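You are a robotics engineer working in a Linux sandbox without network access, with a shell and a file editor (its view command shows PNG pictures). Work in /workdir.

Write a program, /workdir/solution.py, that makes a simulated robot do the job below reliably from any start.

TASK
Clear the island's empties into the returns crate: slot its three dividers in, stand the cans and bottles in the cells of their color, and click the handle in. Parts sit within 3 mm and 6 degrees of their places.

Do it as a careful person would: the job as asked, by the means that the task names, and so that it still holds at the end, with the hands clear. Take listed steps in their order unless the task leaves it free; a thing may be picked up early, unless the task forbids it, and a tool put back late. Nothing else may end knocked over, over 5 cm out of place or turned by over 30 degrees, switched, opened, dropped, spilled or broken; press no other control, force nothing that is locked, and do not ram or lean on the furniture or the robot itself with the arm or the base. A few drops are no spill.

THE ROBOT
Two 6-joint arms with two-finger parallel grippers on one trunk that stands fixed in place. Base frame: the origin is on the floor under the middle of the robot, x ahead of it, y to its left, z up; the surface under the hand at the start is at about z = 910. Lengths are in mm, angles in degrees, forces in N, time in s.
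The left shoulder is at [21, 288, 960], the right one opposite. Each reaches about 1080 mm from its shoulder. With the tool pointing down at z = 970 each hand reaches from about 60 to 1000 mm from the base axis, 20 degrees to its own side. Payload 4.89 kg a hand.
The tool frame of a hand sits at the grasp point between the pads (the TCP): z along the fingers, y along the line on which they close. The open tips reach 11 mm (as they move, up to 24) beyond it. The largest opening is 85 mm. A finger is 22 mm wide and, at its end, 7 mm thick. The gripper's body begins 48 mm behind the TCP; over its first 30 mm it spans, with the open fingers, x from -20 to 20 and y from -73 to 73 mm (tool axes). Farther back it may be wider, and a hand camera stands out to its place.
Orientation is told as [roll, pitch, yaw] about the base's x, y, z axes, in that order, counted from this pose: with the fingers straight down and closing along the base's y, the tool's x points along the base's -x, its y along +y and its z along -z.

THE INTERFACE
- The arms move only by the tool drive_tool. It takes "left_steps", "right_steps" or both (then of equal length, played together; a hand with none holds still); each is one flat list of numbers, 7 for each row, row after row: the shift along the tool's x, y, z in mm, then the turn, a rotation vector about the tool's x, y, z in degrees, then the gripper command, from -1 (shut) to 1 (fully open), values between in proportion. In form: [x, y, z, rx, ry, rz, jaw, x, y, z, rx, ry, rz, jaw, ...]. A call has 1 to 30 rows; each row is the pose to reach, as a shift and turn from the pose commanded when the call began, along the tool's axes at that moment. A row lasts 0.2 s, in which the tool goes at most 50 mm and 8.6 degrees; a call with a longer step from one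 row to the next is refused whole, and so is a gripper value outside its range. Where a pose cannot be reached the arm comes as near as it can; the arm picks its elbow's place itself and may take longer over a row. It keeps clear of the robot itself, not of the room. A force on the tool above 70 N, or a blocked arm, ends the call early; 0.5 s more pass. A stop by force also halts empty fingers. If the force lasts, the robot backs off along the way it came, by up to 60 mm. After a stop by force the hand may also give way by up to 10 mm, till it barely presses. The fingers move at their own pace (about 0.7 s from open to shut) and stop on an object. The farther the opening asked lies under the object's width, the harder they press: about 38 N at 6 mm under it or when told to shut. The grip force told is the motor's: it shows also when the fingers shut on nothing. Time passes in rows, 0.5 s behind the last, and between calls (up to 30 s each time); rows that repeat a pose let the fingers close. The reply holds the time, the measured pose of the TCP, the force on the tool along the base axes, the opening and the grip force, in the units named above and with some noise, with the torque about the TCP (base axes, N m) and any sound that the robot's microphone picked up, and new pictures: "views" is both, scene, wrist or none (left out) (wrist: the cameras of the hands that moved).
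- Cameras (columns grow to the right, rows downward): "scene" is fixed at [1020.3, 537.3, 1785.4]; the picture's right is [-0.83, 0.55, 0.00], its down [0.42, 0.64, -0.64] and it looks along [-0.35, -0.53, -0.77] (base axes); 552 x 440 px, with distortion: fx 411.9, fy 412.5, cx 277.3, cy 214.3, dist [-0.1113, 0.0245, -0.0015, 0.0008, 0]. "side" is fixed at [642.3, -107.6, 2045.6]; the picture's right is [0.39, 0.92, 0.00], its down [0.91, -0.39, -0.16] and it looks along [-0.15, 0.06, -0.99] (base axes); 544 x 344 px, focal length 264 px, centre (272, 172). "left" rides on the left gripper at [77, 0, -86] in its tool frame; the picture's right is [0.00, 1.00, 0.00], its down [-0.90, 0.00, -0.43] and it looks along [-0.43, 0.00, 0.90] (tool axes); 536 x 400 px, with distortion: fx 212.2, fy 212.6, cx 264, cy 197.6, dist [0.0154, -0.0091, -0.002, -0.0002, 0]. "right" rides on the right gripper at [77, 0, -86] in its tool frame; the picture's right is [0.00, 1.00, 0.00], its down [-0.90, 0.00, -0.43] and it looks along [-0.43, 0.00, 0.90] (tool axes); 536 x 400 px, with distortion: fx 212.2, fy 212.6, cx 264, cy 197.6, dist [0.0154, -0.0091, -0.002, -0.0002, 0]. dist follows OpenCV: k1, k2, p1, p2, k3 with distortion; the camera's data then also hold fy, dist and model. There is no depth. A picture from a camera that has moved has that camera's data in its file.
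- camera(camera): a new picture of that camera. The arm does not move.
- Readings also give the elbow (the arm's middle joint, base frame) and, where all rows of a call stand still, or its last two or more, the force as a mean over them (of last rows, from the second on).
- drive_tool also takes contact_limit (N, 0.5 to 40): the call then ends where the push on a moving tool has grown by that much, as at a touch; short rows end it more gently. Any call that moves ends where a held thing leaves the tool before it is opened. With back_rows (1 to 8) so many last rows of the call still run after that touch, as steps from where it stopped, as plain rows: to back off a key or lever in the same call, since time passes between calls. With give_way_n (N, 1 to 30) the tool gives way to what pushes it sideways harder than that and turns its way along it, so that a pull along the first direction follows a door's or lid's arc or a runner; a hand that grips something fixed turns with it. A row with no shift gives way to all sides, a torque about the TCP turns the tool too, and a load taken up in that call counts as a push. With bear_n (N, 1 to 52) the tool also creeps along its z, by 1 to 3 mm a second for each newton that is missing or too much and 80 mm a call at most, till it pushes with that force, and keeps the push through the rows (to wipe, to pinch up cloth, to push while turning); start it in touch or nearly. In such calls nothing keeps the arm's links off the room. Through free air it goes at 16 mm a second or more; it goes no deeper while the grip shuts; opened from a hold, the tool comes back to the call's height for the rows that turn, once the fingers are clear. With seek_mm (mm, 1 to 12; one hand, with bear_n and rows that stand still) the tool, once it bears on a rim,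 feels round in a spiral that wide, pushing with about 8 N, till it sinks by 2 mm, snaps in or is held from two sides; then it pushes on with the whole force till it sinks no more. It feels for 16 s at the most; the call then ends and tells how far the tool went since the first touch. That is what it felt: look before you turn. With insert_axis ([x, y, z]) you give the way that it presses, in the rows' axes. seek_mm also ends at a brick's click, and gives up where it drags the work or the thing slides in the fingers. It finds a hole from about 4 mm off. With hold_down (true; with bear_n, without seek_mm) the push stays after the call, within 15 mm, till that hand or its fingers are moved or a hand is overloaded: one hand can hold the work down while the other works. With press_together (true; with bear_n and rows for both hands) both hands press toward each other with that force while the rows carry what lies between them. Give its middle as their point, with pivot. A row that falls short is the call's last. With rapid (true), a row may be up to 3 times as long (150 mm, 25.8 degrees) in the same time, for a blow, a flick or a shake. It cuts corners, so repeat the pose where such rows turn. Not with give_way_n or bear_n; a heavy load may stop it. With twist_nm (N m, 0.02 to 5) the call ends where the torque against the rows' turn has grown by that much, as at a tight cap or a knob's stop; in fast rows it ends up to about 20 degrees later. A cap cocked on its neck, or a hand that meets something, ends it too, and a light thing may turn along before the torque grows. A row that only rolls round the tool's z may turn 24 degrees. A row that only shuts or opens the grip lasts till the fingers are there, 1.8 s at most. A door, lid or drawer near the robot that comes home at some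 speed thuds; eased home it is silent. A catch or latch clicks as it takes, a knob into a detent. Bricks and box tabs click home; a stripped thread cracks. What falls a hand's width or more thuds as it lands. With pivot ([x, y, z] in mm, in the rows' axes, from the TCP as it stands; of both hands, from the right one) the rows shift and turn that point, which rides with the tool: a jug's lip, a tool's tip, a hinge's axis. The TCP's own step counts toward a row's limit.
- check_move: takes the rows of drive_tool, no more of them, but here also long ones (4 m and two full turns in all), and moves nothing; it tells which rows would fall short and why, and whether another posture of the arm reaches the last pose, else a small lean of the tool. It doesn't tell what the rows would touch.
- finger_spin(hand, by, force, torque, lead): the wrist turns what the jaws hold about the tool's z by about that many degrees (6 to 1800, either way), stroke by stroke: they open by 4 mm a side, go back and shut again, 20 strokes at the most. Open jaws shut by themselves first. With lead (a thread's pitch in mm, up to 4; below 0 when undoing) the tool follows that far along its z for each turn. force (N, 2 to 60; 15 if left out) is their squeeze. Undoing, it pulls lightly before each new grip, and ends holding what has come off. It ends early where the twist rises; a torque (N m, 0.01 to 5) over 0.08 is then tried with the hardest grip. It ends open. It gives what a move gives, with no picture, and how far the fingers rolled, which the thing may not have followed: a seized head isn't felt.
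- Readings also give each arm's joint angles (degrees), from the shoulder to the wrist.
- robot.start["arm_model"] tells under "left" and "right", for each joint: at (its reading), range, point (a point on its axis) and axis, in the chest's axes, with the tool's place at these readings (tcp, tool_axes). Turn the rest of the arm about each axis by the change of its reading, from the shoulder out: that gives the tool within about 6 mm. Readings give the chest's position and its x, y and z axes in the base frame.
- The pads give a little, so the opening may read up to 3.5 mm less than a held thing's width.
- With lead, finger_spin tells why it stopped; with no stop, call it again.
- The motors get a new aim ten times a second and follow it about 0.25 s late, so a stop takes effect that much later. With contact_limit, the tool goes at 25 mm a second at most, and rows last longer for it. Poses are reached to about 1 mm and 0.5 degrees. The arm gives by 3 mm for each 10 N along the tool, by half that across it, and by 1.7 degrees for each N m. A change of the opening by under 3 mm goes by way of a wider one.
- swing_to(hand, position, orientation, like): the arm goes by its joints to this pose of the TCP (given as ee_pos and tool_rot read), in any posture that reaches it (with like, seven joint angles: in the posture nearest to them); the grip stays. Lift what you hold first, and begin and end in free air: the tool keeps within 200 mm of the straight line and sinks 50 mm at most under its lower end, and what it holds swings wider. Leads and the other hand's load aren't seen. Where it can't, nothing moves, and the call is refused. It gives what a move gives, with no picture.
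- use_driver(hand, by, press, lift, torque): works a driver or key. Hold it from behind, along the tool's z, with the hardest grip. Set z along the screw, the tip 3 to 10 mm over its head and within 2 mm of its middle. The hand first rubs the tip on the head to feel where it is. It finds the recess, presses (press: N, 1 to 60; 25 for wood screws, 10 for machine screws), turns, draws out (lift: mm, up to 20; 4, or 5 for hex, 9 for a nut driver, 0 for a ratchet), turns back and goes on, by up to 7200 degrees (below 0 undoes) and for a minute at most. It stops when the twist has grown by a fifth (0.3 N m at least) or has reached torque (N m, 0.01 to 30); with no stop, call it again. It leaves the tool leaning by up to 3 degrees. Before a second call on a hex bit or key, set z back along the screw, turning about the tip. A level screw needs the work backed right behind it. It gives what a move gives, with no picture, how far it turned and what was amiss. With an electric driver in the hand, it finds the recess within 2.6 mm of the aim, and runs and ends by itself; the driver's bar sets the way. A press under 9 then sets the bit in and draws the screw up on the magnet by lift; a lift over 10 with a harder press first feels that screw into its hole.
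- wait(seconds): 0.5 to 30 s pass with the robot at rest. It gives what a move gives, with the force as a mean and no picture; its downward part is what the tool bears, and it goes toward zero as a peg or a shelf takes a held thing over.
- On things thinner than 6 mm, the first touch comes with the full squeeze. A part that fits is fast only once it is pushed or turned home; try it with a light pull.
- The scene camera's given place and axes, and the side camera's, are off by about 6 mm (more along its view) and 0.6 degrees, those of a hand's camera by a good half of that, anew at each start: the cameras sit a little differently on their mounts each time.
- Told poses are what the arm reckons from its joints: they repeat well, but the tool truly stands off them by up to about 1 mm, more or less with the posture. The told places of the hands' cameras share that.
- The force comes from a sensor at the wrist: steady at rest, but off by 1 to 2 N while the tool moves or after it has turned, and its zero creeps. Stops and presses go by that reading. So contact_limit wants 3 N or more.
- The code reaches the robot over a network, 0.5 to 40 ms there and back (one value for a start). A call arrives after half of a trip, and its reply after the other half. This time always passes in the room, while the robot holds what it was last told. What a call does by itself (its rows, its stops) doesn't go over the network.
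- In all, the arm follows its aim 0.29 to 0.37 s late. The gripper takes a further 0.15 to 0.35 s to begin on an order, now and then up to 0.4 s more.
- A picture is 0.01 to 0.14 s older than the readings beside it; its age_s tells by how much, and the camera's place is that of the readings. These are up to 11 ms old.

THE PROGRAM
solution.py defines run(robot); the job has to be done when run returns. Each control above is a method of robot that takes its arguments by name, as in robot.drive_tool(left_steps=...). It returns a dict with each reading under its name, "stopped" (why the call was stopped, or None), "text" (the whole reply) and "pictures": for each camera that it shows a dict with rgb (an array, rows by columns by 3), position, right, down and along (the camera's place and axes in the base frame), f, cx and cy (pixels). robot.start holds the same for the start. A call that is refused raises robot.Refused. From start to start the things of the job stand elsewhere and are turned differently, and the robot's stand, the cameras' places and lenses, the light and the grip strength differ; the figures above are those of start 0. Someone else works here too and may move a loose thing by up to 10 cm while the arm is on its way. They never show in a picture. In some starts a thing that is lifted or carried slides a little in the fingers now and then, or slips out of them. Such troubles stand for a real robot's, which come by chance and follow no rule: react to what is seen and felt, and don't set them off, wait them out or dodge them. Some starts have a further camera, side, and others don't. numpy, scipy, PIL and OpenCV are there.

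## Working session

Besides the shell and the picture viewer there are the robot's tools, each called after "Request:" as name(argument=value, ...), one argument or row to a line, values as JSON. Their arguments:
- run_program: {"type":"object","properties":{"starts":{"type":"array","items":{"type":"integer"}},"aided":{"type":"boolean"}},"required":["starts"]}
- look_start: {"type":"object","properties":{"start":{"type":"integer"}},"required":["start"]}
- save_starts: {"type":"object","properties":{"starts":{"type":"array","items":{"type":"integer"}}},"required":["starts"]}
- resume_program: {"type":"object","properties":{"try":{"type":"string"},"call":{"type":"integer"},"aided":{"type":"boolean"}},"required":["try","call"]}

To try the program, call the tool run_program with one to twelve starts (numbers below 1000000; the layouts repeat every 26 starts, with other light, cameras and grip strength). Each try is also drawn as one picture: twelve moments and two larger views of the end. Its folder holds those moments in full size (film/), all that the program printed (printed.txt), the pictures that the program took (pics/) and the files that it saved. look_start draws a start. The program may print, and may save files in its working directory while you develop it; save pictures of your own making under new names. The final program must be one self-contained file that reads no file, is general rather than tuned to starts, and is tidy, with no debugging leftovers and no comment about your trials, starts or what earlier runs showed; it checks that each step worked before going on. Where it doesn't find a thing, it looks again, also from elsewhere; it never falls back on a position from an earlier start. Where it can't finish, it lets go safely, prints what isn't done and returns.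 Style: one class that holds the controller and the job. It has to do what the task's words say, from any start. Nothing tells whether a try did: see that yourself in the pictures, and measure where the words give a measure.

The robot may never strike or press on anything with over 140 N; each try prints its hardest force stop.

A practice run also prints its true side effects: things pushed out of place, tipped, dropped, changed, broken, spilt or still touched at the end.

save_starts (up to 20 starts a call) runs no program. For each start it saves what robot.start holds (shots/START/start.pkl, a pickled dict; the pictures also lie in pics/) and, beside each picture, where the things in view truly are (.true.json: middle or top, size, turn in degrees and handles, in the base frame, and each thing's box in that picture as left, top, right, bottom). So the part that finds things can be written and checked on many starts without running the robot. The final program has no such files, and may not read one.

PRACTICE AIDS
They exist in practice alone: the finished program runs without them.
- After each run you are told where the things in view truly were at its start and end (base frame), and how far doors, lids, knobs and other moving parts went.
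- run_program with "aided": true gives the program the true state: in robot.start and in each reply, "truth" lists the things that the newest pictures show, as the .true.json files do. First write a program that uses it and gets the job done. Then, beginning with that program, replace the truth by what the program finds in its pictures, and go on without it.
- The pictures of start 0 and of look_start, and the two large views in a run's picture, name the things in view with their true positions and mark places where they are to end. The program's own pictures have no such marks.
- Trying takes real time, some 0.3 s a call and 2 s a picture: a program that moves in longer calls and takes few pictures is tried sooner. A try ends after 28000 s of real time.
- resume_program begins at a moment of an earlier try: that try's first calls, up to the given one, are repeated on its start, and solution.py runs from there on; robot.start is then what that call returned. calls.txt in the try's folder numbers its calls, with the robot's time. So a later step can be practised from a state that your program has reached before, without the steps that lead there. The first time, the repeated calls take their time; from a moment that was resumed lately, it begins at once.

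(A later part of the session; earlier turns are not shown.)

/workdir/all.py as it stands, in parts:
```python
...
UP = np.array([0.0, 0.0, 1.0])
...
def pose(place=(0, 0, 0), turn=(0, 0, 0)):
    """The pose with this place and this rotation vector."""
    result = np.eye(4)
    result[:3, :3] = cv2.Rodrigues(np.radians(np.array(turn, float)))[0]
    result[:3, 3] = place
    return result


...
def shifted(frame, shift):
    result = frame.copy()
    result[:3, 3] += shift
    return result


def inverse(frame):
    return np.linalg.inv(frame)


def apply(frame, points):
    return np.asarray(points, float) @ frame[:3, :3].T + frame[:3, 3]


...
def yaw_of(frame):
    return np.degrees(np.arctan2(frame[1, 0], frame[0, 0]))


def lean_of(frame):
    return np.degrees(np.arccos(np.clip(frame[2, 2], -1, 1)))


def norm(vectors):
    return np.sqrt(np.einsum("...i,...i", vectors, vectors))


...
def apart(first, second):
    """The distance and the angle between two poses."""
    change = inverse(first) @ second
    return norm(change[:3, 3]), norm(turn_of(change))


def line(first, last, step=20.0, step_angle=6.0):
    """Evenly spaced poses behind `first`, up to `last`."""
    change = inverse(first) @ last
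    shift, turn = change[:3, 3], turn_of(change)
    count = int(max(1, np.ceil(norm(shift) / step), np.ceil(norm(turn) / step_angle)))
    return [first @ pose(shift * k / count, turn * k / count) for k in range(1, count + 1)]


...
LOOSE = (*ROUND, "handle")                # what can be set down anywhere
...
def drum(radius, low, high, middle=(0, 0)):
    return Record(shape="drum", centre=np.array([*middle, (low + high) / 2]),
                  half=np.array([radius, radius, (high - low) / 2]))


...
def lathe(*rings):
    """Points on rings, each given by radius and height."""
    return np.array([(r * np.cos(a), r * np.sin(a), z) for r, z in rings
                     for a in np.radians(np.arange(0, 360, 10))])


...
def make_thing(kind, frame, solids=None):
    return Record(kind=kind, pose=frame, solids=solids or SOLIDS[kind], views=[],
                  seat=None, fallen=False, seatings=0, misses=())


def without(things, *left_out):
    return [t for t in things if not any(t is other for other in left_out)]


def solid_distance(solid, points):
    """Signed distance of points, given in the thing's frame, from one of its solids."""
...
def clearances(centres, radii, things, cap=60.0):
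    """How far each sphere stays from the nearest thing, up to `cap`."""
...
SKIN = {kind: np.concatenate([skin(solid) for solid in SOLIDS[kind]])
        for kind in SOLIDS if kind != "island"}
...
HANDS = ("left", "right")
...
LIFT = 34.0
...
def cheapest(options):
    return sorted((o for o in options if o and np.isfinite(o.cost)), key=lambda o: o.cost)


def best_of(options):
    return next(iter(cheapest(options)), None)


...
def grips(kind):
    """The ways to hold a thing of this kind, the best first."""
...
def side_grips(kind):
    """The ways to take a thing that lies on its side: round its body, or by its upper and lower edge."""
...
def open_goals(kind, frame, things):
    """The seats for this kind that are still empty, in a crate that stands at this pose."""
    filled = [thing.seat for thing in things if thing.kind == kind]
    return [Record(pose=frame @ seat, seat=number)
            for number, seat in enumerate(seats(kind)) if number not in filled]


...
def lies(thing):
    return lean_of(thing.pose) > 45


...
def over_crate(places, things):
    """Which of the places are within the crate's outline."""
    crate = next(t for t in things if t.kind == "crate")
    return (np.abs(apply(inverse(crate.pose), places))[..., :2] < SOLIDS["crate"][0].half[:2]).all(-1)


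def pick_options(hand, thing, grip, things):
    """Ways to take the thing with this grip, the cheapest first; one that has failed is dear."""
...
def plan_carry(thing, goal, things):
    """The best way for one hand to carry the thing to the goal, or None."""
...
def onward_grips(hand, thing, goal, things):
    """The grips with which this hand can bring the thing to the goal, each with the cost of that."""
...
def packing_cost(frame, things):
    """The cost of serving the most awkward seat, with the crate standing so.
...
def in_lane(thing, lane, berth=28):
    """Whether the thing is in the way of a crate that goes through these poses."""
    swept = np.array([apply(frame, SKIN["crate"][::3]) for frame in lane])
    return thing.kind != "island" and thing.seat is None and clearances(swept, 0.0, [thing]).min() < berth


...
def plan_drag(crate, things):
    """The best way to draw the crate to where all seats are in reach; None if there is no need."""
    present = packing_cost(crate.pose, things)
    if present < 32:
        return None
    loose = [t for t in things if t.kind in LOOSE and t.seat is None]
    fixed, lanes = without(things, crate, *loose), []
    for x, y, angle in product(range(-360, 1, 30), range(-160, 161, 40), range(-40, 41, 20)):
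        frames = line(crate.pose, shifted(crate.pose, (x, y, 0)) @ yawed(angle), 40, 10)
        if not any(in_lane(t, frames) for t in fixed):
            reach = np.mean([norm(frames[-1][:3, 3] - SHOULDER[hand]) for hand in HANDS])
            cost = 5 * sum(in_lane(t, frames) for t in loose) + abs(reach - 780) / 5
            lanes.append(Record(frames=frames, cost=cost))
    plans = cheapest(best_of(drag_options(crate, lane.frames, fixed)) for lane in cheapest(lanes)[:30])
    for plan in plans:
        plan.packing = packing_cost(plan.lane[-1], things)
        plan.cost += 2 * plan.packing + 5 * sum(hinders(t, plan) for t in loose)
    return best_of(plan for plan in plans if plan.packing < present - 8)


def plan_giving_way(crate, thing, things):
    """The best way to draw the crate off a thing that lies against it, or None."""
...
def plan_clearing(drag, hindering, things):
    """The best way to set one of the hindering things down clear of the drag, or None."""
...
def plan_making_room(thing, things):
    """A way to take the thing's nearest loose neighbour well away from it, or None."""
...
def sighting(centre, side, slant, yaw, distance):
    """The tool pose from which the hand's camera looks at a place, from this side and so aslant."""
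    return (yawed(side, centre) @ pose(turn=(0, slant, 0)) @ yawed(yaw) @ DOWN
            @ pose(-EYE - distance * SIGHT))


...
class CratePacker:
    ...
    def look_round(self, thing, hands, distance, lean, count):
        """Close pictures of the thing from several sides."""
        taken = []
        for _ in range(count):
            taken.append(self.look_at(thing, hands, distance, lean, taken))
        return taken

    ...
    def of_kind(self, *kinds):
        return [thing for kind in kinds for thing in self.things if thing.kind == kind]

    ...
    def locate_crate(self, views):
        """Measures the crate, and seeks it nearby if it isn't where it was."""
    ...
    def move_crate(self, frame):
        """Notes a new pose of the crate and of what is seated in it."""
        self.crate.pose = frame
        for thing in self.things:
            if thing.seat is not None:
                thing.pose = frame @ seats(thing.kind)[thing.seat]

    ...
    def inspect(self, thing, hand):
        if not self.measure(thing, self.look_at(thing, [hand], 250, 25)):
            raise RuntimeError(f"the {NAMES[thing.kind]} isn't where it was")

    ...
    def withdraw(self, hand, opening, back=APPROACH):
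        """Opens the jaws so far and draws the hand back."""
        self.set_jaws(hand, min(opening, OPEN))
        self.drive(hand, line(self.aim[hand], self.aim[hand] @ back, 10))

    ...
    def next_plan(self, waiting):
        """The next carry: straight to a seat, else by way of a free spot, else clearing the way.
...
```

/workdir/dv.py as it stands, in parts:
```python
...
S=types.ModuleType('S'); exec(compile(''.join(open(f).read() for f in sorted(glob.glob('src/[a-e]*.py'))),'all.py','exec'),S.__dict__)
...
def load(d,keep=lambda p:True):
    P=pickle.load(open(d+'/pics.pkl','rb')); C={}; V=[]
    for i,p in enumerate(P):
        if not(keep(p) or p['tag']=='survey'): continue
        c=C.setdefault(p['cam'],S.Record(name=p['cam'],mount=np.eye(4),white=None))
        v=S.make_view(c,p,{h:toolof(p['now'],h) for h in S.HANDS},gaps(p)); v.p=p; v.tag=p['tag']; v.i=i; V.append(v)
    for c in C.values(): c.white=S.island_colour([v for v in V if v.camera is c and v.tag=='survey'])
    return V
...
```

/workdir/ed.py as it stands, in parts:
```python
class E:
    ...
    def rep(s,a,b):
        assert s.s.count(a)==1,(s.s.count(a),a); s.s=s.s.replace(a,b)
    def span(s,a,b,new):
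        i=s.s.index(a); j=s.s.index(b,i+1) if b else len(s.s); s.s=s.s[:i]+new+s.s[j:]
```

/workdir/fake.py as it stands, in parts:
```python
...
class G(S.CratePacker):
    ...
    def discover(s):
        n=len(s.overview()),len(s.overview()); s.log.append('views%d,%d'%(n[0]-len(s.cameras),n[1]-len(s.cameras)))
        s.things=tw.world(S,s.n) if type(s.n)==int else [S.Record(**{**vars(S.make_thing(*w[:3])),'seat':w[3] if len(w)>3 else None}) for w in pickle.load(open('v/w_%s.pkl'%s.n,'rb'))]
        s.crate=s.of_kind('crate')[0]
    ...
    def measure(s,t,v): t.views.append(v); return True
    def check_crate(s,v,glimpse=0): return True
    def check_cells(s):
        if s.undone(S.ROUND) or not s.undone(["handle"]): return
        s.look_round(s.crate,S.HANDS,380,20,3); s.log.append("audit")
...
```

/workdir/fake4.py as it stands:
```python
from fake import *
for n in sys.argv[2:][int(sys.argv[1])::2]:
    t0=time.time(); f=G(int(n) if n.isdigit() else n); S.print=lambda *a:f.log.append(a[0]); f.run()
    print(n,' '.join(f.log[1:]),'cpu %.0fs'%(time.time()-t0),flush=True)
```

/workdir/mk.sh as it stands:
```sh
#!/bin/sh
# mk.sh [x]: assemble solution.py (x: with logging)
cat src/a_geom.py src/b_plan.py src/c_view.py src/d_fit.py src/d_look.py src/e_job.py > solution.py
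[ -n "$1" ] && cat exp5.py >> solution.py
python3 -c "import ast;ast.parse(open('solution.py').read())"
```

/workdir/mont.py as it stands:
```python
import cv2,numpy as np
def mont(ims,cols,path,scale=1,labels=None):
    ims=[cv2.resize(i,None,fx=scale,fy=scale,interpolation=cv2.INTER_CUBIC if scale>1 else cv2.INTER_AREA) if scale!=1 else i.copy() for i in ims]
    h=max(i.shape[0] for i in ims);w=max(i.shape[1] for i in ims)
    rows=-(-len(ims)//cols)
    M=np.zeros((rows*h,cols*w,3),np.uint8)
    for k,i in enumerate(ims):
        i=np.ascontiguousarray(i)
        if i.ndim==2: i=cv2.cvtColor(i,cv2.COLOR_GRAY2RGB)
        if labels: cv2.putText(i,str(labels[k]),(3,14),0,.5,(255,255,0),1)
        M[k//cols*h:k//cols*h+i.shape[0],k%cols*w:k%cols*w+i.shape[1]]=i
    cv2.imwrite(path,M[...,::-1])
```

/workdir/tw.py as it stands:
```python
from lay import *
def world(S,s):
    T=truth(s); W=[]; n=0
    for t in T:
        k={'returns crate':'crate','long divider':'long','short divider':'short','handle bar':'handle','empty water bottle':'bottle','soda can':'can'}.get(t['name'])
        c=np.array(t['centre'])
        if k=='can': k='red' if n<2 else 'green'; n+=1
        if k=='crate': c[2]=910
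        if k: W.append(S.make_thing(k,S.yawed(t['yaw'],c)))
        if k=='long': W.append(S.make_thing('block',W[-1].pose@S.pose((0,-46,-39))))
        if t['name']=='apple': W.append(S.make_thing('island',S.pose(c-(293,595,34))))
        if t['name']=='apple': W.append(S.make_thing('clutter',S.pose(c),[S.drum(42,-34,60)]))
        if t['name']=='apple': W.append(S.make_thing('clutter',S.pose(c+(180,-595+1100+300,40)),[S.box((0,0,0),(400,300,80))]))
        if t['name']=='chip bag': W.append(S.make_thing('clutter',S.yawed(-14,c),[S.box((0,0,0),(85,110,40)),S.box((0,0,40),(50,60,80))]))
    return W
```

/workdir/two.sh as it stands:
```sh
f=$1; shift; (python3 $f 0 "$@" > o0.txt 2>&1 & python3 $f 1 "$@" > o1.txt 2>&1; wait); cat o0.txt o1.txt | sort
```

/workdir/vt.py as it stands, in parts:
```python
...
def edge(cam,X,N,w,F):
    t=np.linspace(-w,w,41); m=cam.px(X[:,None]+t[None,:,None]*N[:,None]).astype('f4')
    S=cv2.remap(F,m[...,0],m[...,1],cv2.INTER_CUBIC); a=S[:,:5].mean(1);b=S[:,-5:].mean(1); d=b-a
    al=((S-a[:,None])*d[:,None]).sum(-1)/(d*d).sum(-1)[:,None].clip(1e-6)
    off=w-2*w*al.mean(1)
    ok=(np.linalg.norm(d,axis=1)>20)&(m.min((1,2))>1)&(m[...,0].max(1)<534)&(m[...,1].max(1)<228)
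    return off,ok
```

```bash
cd /workdir && rm -rf src_bak5 && cp -r src src_bak5 && cat ed.py && cat > n12.py <<'E'
import sys; sys.path.insert(0,'.')
from ed import E
with E('b') as e:
    e.rep('''def place_options(hand''','''def taking_cost(thing, things):
    """The cost of the handiest way to take the thing."""
    return min([grip.cost + pick.cost for hand in HANDS
                for grip in grips(thing.kind) + side_grips(thing.kind) * bool(lies(thing))
                for pick in pick_options(hand, thing, grip, things)], default=np.inf)


def place_options(hand''')
    e.rep('''def free_spots(thing, things, lying=False):
    """Goals on the open island for the thing, the handiest first."""
    island = next(t for t in things if t.kind == "island")
''','''def inland(outlines, things):
    """Which of the outlines, each a row of points, keep well away from the island's edge."""
    island = next(t for t in things if t.kind == "island")
    return solid_distance(island.solids[0], apply(inverse(island.pose), outlines - 450 * UP)).max(-1) < -50


def free_spots(thing, things, lying=False):
    """Goals on the open island for the thing, the handiest first."""
''')
    e.span('''    outline = np.array([apply(frame, SKIN[thing.kind][::5])''','''    reach = np.min([norm(frames''','''    outlines = np.array([apply(frame, SKIN[thing.kind][::5]) for frame in frames])
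    others = [t for t in without(things, thing) if t.kind != "island"]
    room = clearances(outlines, 0.0, others, 90.0).min(1) * inland(outlines, things)
''')
    e.rep('''room[k] > 25 and inland[k].max() < -50 and len''','''room[k] > 25 and len''')
    e.span('''def drag_options(''','''    for grip, hand in product(grips("crate")''','''def cargo(things):
    """The crate and what is seated in it."""
    return [t for t in things if t.kind == "crate" or t.seat is not None]


def drawn(things, change):
    """The things, after the crate has moved by this much."""
    return without(things, *cargo(things)) + [make_thing(t.kind, change @ t.pose) for t in cargo(things)]


def drag_options(crate, lane, things):
    """Ways to hold the crate and draw it, with what is seated in it, along the lane."""
    before, after = things + [make_thing("crate", crate.pose)], drawn(things, lane[-1] @ inverse(crate.pose))
    things = without(things, *cargo(things))
''')
    e.span('''def plan_giving_way(''','''def plan_clearing(''','''def plan_giving_way(crate, thing, things):
    """The best way to draw the crate off a thing that lies against it or stands behind it, or None."""
    def room(frame):
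        return clearances(apply(thing.pose, SKIN[thing.kind]), 0.0, [make_thing("crate", frame)]).min()

    if over_crate(thing.pose[:3, 3], things):
        return None
    plans, others, present = [], without(things, crate, thing), min(taking_cost(thing, things), 100)
    for shift in lathe((45, 0), (90, 0), (150, 0), (220, 0))[::2]:
        lane = line(crate.pose, shifted(crate.pose, shift), 30)
        if (min(map(room, lane)) < min(room(crate.pose) - 1, 20) or any(in_lane(t, lane, 12) for t in others)
                or not inland(apply(lane[-1], SKIN["crate"]), things)):
            continue
        gain = present - min(taking_cost(thing, drawn(things, pose(shift))), 100)
        gain += (room(lane[-1]) - room(crate.pose)) / 2
        for plan in cheapest(drag_options(crate, lane, things))[:1] if gain > 12 else []:
            plan.cost += norm(shift) / 6 - gain
            plans.append(plan)
    return best_of(plans)


''')
    e.span('''def plan_making_room(''','''def sighting(''','''def plan_making_room(thing, things):
    """A way to take off a loose neighbour of the thing, or one that is in the way to it, or None."""
    def crowds(other):
        return (clearances(other.pose[None, :3, 3], 0.0, [zone])[0] < 20
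                or taking_cost(thing, fixed + [other]) > least + 5)

    zone = make_thing("clutter", pose(thing.pose[:3, 3]), [drum(170, -200, 200)])
    loose = [t for t in without(things, thing) if t.kind in LOOSE and t.seat is None]
    fixed = without(things, *loose)
    least = taking_cost(thing, fixed)
    for other in filter(crowds, sorted(loose, key=lambda t: apart(t.pose, thing.pose)[0])):
        spots = [spot for spot in free_spots(other, things + [zone])
                 if not crowds(make_thing(other.kind, spot.pose))]
        if plan := best_of(plan_carry(other, spot, things) for spot in spots[:4]):
            return plan
    return None


''')
with E('e') as e:
    e.rep('''    def next_plan(self, waiting):''','''    def next_plan(self, kinds):''')
    e.rep('''        """
        for thing in waiting:
            for goal in open_goals''','''        """
        waiting, stuck = self.waiting(kinds), []
        for thing in waiting:
            for goal in open_goals''')
    e.rep('''        stuck = []
        for kind in dict''','''        for kind in dict''')
    e.rep('''            if plan := self.next_plan(self.waiting(kinds)):''','''            if plan := self.next_plan(kinds[:2]) or self.next_plan(kinds[2:]):  # the tall bottles last''')
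E
python3 n12.py && time sh two.sh fake4.py 14 274_i
```

```text
class E:
    def __init__(s,n):
        import glob; s.p=glob.glob('src/%s*.py'%n)[0]; s.s=open(s.p).read()
    def __enter__(s): return s
    def __exit__(s,t,*a):
        if not t: open(s.p,'w').write(s.s)
    def rep(s,a,b):
        assert s.s.count(a)==1,(s.s.count(a),a); s.s=s.s.replace(a,b)
    def span(s,a,b,new):
        i=s.s.index(a); j=s.s.index(b,i+1) if b else len(s.s); s.s=s.s[:i]+new+s.s[j:]
14 lon:l-10(12) sho:l+0(19) sho:r-10(14) gre:l+0(2) gre:l+0(2) red:l+15(16) red:r+60(62)->[450.  60.] red:l+30(29) bot:l-15(2) bot:l-30(4) audit han:r-40(18) The crate is packed. cpu 76s
274_i lon:l-10(12) sho:l+0(20) sho:r-10(14) gre:l+0(2) gre:l+0(2) red:l+15(16) bot:l-30(2)->[450.  60.] red:l-60(39)->[780. 420.] red:l+30(29) bot:l-15(2) bot:l+0(1) audit han:r-40(18) The crate is packed. cpu 88s
real	1m27.934s
user	2m42.700s
sys	0m0.315s
```

```bash
cd /workdir && cat w8.py w7.py; ls v/w_*
```

```text
# save the first worlds of runs
from dv import *
for d in sorted(glob.glob('runs/%s_start*'%sys.argv[1])):
    if not os.path.exists(d+'/pics.pkl'): continue
    P=pickle.load(open(d+'/pics.pkl','rb'))
    for i,p in enumerate(P[:-1]):
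        if 'clutter' not in p: continue
        W=[(k,f,[S.Record(shape='relief',centre=np.zeros(3),half=10.*np.array(p['clutter'].shape),distances=p['clutter'].astype('f4'))] if k=='clutter' else None,s) for k,f,s in P[i+1]['world']]
        n='%s_%s'%(d.split('start')[1],'i'); pickle.dump(W,open('v/w_%s.pkl'%n,'wb')); print(n,int(n.split('_')[0])%26,end='; '); break
# save the worlds of a run after each look_again that holds a lying thing
from dv import *
for d in sorted(glob.glob('runs/%s_start*'%sys.argv[1])):
    P=pickle.load(open(d+'/pics.pkl','rb')); seen=set()
    for i,p in enumerate(P[:-1]):
        if 'clutter' not in p: continue
        W=[]
        for k,f,s in P[i+1]['world']:
            sol=[S.Record(shape='relief',centre=np.zeros(3),half=10.*np.array(p['clutter'].shape),distances=p['clutter'].astype(float))] if k=='clutter' else None
            W.append((k,f,sol,s))
        key=tuple((k,*np.round(f[:2,3]/30)) for k,f,_,s in W if S.lean_of(f)>20 and f[2,3]<1000)
        if key and key not in seen and P[i+1]['tag']!='hunt':
            seen.add(key); n='%s_%s%03d'%(d.split('start')[1],sys.argv[1],i); pickle.dump(W,open('v/w_%s.pkl'%n,'wb')); print(n,[(k,f[:3,3].round(),f[:3,2].round(1)) for k,f,_,s in W if S.lean_of(f)>20])
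v/w_0_022.pkl
v/w_100_i.pkl
v/w_101_i.pkl
v/w_102_i.pkl
v/w_103_i.pkl
v/w_104_i.pkl
v/w_105_i.pkl
v/w_106_i.pkl
v/w_107_i.pkl
v/w_108_i.pkl
v/w_109_i.pkl
v/w_110_i.pkl
v/w_111_i.pkl
v/w_113_i.pkl
v/w_115_i.pkl
v/w_11_048.pkl
v/w_120_020066.pkl
v/w_120_i.pkl
v/w_121_020040.pkl
v/w_121_i.pkl
v/w_122_020074.pkl
v/w_122_i.pkl
v/w_123_d.pkl
v/w_124_i.pkl
v/w_125_020048.pkl
v/w_125_i.pkl
v/w_127_i.pkl
v/w_128_020040.pkl
v/w_128_i.pkl
v/w_129_020048.pkl
v/w_129_020070.pkl
v/w_129_i.pkl
v/w_12_023.pkl
v/w_149_d.pkl
v/w_15.pkl
v/w_175_d.pkl
v/w_175_i.pkl
v/w_19.pkl
v/w_19_i.pkl
v/w_1_022.pkl
v/w_201_019142.pkl
v/w_201_d.pkl
v/w_201_i.pkl
v/w_21_019086.pkl
v/w_21_i.pkl
v/w_260_i.pkl
v/w_267_i.pkl
v/w_268_i.pkl
v/w_274_i.pkl
v/w_275_i.pkl
v/w_276_i.pkl
v/w_2_018.pkl
v/w_2_039.pkl
v/w_2_091.pkl
v/w_3_018.pkl
v/w_3_091.pkl
v/w_48.pkl
v/w_48_i.pkl
v/w_4_018.pkl
v/w_4_036.pkl
v/w_4_091.pkl
v/w_5_018.pkl
v/w_5_049.pkl
v/w_6_019086.pkl
v/w_6_i.pkl
v/w_71_d.pkl
v/w_7_018.pkl
v/w_97_d.pkl
```

```bash
cd /workdir && sed -e "s/for i,p in enumerate(P\[:-1\])/for i,p in list(enumerate(P[:-1]))[::-1]/; s/'i')/'e')/; s/_start\*'%sys.argv\[1\]/_start%s'%tuple(sys.argv[1:3])/" w8.py > w9.py && python3 w9.py 023 274 && time sh two.sh fake4.py 274_e 201_019142 21_019086 6_019086
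```

```text
274_e 14; 201_019142 RECOVER RECOVER RECOVER Stopped: a handle isn't to be found or to be reached. Not done: handle. cpu 73s
21_019086 hanH:r+0(13) gauged The crate is packed. cpu 19s
274_e red:r+60(52)->[540.  30.] red:l+30(29) audit han:r-40(18) The crate is packed. cpu 11s
6_019086 red:l+45(39)->[810. 360.] red:l+30(29) audit han:r-40(15) The crate is packed. cpu 20s
real	1m33.464s
user	2m2.867s
sys	0m0.198s
```

```bash
cd /workdir && cat > n12.py <<'E'
from dv import *
for name,dx in (('f',12),('g',35)):
    W=pickle.load(open('v/w_274_e.pkl','rb'))
    for w in W:
        if w[0]=='red' and w[3] is None: w[1][0,3]+=dx
    pickle.dump(W,open('v/w_274_%s.pkl'%name,'wb'))
for w in pickle.load(open('v/w_201_019142.pkl','rb')): print(w[0],w[1][:3,3].round(),round(S.yaw_of(w[1])),round(S.lean_of(w[1])),w[3])
E
python3 n12.py; time sh two.sh fake4.py 274_f 274_g
```

```text
island [ 320. -355.  910.] 0 0 None
crate [887. 181. 911.] 118 0 None
block [ 827. -104.  910.] 73 0 None
long [887. 181. 951.] 118 0 0
short [868. 216. 951.] -152 0 1
short [906. 146. 951.] -152 0 0
red [959. 130. 981.] 118 0 0
red [889.  93. 981.] 118 0 1
green [922. 200. 981.] 118 0 0
bottle [ 885.  270. 1020.] 118 0 0
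bottle [ 815.  232. 1020.] 118 0 1
green [852. 163. 981.] 118 0 1
handle [819. 129. 917.] -62 89 None
clutter [ 100. -700.  910.] 0 0 None
274_f cra:l+0(-11)->[147. 124.] cra:l+0(-51)->[34. 58.] cra:l+0(-61)->[-17.  14.] cra:l+0(-57)->[34. 58.] cra:l+0(-63)->[-17. -14.] cra:l+0(-61)->[-30. -52.] cra:l+0(-58)->[30. 52.] cra:l+0(-61)->[-30. -52.] cra:l+0(-58)->[30. 52.] cra:l+0(-61)->[-30. -52.] cra:l+0(-58)->[30. 52.] cra:l+0(-61)->[-30. -52.] cra:l+0(-58)->[30. 52.] cra:l+0(-61)->[-30. -52.] cra:l+0(-58)->[30. 52.] cra:l+0(-61)->[-30. -52.] cra:l+0(-58)->[30. 52.] cra:l+0(-61)->[-30. -52.] cra:l+0(-58)->[30. 52.] cra:l+0(-61)->[-30. -52.] cra:l+0(-58)->[30. 52.] cra:l+0(-61)->[-30. -52.] cra:l+0(-58)->[30. 52.] cra:l+0(-61)->[-30. -52.] Stopped: too many tries with the crate have failed. Not done: red can, handle. cpu 83s
274_g cra:l+0(-5)->[147. 124.] cra:l+0(-41)->[ 22. 123.] cra:l+0(-26)->[-10. -59.] cra:l+0(-37)->[ 62. 108.] cra:l-15(-57)->[-52. -43.] cra:l-15(-32)->[ 60. 104.] cra:l-15(-50)->[-34. -58.] cra:l+0(-56)->[-30. -52.] cra:l-15(-43)->[ 62. 108.] cra:l-15(-60)->[-30. -52.] cra:l+0(-53)->[-12. -66.] cra:l-15(-34)->[ 62. 108.] cra:l-15(-56)->[-52. -43.] cra:l-30(-15)->[ 60. 104.] cra:l-30(-47)->[-30. -52.] cra:l+0(-59)->[-10. -59.] cra:l+0(-52)->[-21.  -8.] cra:l+0(-43)->[ 60. 104.] cra:l-15(-61)->[-30. -52.] cra:l-30(-12)->[ 62. 108.] cra:l+0(-46)->[-30. -52.] cra:l+0(-59)->[-12. -66.] cra:l+0(-54)->[-22.   0.] cra:l-15(-44)->[ 62. 108.] Stopped: too many tries with the crate have failed. Not done: red can, handle. cpu 76s
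real	1m23.637s
user	2m38.055s
sys	0m0.551s
```

```bash
cd /workdir && sed -i 's/def check_crate(s,v,glimpse=0): return True/def check_crate(s,v,glimpse=0): s.move_crate(s.crate.pose); return True/' fake.py && cat > n12.py <<'E'
import sys; sys.path.insert(0,'.')
from ed import E
with E('b') as e:
    e.rep('''            plan.cost += norm(shift) / 6 - gain
''','''            plan.cost += norm(shift) / 6 - gain + min(packing_cost(lane[-1], things), 80)
''')
E
python3 n12.py; time sh two.sh fake4.py 274_f 274_g
```

```text
274_f cra:l+0(25)->[92. 77.] cra:l+0(-21)->[-92. -77.] cra:l+0(25)->[92. 77.] cra:l+0(-21)->[-92. -77.] cra:l+0(25)->[92. 77.] cra:l+0(-21)->[-92. -77.] cra:l+0(25)->[96. 80.] cra:l+0(-21)->[-96. -80.] cra:l+0(25)->[92. 77.] cra:l+0(-21)->[-92. -77.] cra:l+0(25)->[96. 80.] cra:l+0(-21)->[-96. -80.] cra:l+0(25)->[96. 80.] cra:l+0(-21)->[-96. -80.] cra:l+0(25)->[96. 80.] cra:l+0(-21)->[-96. -80.] cra:l+0(25)->[96. 80.] cra:l+0(-21)->[-96. -80.] cra:l+0(25)->[96. 80.] cra:l+0(-21)->[-96. -80.] cra:l+0(25)->[96. 80.] cra:l+0(-21)->[-96. -80.] cra:l+0(25)->[96. 80.] cra:l+0(-21)->[-96. -80.] Stopped: too many tries with the crate have failed. Not done: red can, handle. cpu 92s
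274_g cra:l+0(75)->[147. 124.] cra:l+15(-11)->[-147. -124.] cra:l+0(75)->[147. 124.] cra:l+15(-11)->[-147. -124.] cra:l+0(75)->[147. 124.] cra:l+15(-11)->[-147. -124.] cra:l+0(75)->[147. 124.] cra:l+15(-11)->[-147. -124.] cra:l+0(75)->[147. 124.] cra:l+15(-11)->[-147. -124.] cra:l+0(75)->[147. 124.] cra:l+15(-11)->[-147. -124.] cra:l+0(75)->[147. 124.] cra:l+15(-11)->[-147. -124.] cra:l+0(75)->[147. 124.] cra:l+15(-11)->[-147. -124.] cra:l+0(75)->[147. 124.] cra:l+15(-11)->[-147. -124.] cra:l+0(75)->[147. 124.] cra:l+15(-11)->[-147. -124.] cra:l+0(75)->[147. 124.] cra:l+15(-11)->[-147. -124.] cra:l+0(75)->[147. 124.] cra:l+15(-11)->[-147. -124.] Stopped: too many tries with the crate have failed. Not done: red can, handle. cpu 114s
real	1m54.267s
user	3m24.502s
sys	0m0.668s
```

```bash
cd /workdir && cat > n12.py <<'E'
from fake import *
f=G('274_f'); f.discover(); can=f.waiting(['red'])[0]; W=f.things
print(S.taking_cost(can,W),f.waiting(['red']))
for sh in [(115,96,0),(-100,0,0),(-150,0,0),(-220,0,0),(0,150,0),(-100,100,0)]:
    D=S.drawn(W,S.pose(sh)); print(sh,S.taking_cost(can,D),S.packing_cost(S.pose(sh)@f.crate.pose,W))
E
python3 n12.py | cut -c1-200 | tail -12
```

```text
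inf [namespace(kind='red', pose=array([[   1.,    0.,    0., 1009.],
       [   0.,    1.,    0.,  104.],
       [   0.,    0.,    1.,  971.],
       [   0.,    0.,    0.,    1.]]), solids=[namespace(shape='drum', centre=array([ 0.,  0., -6.]), half=array([33., 33., 55.])), namespace(shape='drum', centre=array([ 0.,  0., 55.]), half=array([2
(115, 96, 0) 43.0775159665629 13.132731853344932
(-100, 0, 0) 10.83664550608125 6.005997837595565
(-150, 0, 0) 14.33948743319536 6.005997837595565
(-220, 0, 0) inf 6.005997837595561
(0, 150, 0) inf 6.005997837595566
(-100, 100, 0) inf 7.324141207283002
```

```bash
cd /workdir && cat > n12.py <<'E'
import sys; sys.path.insert(0,'.')
from ed import E
with E('e') as e:
    e.rep('''        self.withdraw(drag.hand, drag.grip.opening)
        self.inspect(self.crate, drag.hand)
''','''        self.move_crate(self.crate.pose)
        self.withdraw(drag.hand, drag.grip.opening)
        self.locate_crate(self.look_round(self.crate, [drag.hand], 300, 25, 2))
''')
E
python3 n12.py; sed -i 's/    def check_cells(s):/    def locate_crate(s,v): pass\n    def check_cells(s):/' fake.py; cat > n12.py <<'E'
from fake import *
f=G('274_f'); f.discover(); can=f.waiting(['red'])[0]; W=f.things; c=f.crate
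for sh in [(115,96,0),(-45,0,0),(-90,0,0),(-150,0,0),(-85,31,0)]:
    lane=S.line(c.pose,S.shifted(c.pose,sh),30)
    print(sh,S.taking_cost(can,S.drawn(W,S.pose(sh))),[t.kind for t in S.without(W,c,can) if S.in_lane(t,lane,12)],S.inland(S.apply(lane[-1],S.SKIN['crate']),W),[round(p.cost) for p in S.cheapest(S.drag_options(c,lane,W))[:3]])
E
python3 n12.py | cut -c1-200 | tail -12
```

```text
(115, 96, 0) 43.0775159665629 [] True [41, 50, 53]
(-45, 0, 0) 22.575597116347026 ['clutter'] True [41, 41, 49]
(-90, 0, 0) 10.824773898291419 ['clutter'] True [41, 41, 49]
(-150, 0, 0) 14.33948743319536 ['clutter'] True [41, 42, 49]
(-85, 31, 0) 23.650658799460516 ['clutter'] True [49, 50, 52]
```

```bash
cd /workdir && cat > n12.py <<'E'
from fake import *
ims=[]
for n in ('274_f','274_i','260_i','267_i','275_i','201_019142'):
    f=G(n); f.discover(); cl=f.of_kind('clutter')[0]; H=(cl.solids[0].distances<-6).sum(2)*10
    im=cv2.applyColorMap(np.uint8(np.clip(H*1.5,0,255)),cv2.COLORMAP_JET)[:,:,::-1].copy(); im[H==0]=255
    im=cv2.resize(im,None,fx=3,fy=3,interpolation=0)
    for t in f.things:
        if t.kind in S.SKIN:
            for p in S.apply(t.pose,S.SKIN[t.kind]): cv2.circle(im,(int((p[1]+700)*.3+1),int((p[0]-100)*.3+1)),0,(0,0,0),-1)
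    ims.append(im[:,60:480])
cv2.imwrite('v/a.png',np.vstack([np.hstack(ims[:3]),np.hstack(ims[3:])])[:,:,::-1])
E
python3 n12.py
```

```text
(no output)
```

View /workdir/v/a.png

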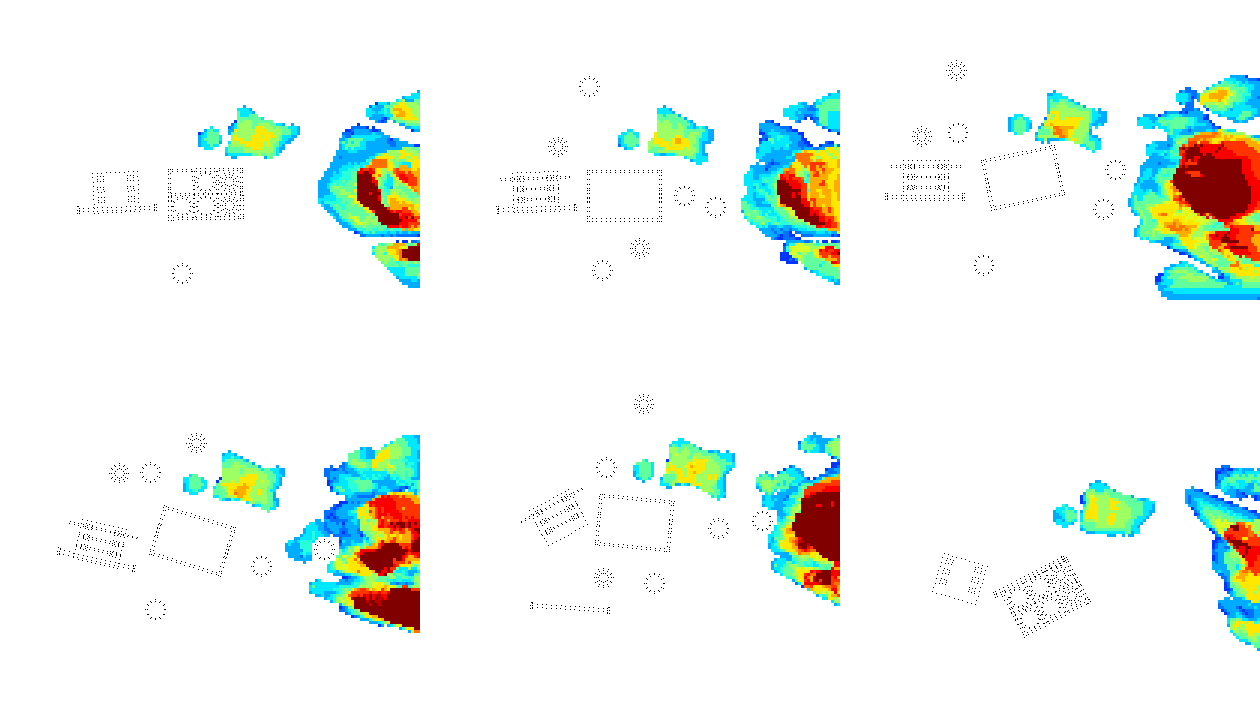

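```bash
cd /workdir && time sh two.sh fake4.py 274_f 274_g 201_019142 19 | cut -c1-400
```

```text
19 red:l+0(1)->[630. -90.] cra:l+0(66)->[-175.  -33.] bot:l+0(43)->[420.  30.] lon:l-20(33) bot:l-15(44)->[450. 180.] sho:r-30(34) sho:r+30(18) gre:l-15(3) gre:l-15(3) red:l+30(27) red:l+15(32) bot:l-15(2) bot:l-15(2) audit han:r-40(35)->[660. -30.] han:l-20(12) The crate is packed. cpu 115s
201_019142 RECOVER RECOVER RECOVER Stopped: a handle isn't to be found or to be reached. Not done: handle. cpu 70s
274_f cra:l+0(25)->[92. 77.] red:l+45(51)->[570.  30.] red:l+30(29) audit han:l-40(26) The crate is packed. cpu 11s
274_g cra:l+0(75)->[147. 124.] red:l+45(39)->[720. 150.] red:l+30(29) audit RECOVER RECOVER RECOVER Stopped: a handle isn't to be found or to be reached. Not done: handle. cpu 123s
real	3m58.018s
user	5m18.750s
sys	0m0.284s
```

```bash
cd /workdir && cat > n12.py <<'E'
import sys; sys.path.insert(0,'.')
from ed import E
with E('b') as e:
    e.rep('''    plans = cheapest(best_of(drag_options(crate, lane.frames, fixed)) for lane in cheapest(lanes)[:30])
''','''    plans = cheapest(best_of(drag_options(crate, lane.frames, fixed + [crate]))
                     for lane in cheapest(lanes)[:30])
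''')
from fake import *
f=G('274_g'); f.discover(); can=f.waiting(['red'])[0]; W=f.things; c=f.crate; can.seat=1
f.move_crate(S.shifted(c.pose,(169,141,0)))
print(S.packing_cost(c.pose,W), S.plan_drag(c,W) is None)
h=f.waiting(['handle'])[0]; g=S.open_goals('handle',c.pose,W)[0]
print(S.taking_cost(h,W),[(hand,[round(x.cost) for x in S.onward_grips(hand,h,g,W)]) for hand in S.HANDS])
for sh in [(-150,-120,0),(-120,-120,0),(-120,-160,0)]:
    lane=S.line(c.pose,S.shifted(c.pose,sh),30)
    print(sh,S.packing_cost(lane[-1],W),[t.kind for t in S.without(W,c,can) if S.in_lane(t,lane)],[round(p.cost) for p in S.cheapest(S.drag_options(c,lane,W))[:3]])
E
python3 n12.py | cut -c1-200 | tail -12
```

```text
inf True
13.462298544489691 [('left', []), ('right', [])]
(-150, -120, 0) 0.3111759758830668 [] []
(-120, -120, 0) 1.4704762183210232 [] []
(-120, -160, 0) 1.7656767908148976 ['handle'] []
```

```bash
cd /workdir && cat > n13.py <<'E'
import sys; sys.path.insert(0,'.')
from ed import E
with E('b') as e:
    e.rep('''    lift = LIFT * UP * (2 if thing.kind != "crate" and over_crate(thing.pose[:3, 3], things) else 1)
''','''    lift = LIFT * UP * (0 if thing.kind == "crate" else 1 + over_crate(thing.pose[:3, 3], things))
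''')
E
python3 n13.py; sed -i '1,7d' n12.py; head -3 n12.py; python3 n12.py | cut -c1-200 | tail -12
```

```text
from fake import *
f=G('274_g'); f.discover(); can=f.waiting(['red'])[0]; W=f.things; c=f.crate; can.seat=1
f.move_crate(S.shifted(c.pose,(169,141,0)))
inf True
13.462298544489691 [('left', []), ('right', [])]
(-150, -120, 0) 0.3111759758830668 [] []
(-120, -120, 0) 1.4704762183210232 [] []
(-120, -160, 0) 1.7656767908148976 ['handle'] []
```

```bash
cd /workdir && ./mk.sh x && free -m | head -2 && df -h . | tail -1
```

```text
               total        used        free      shared  buff/cache   available
Mem:            3987         369        3649          13         184        3617
/dev/vda        252G   12G   70G  15% /
```

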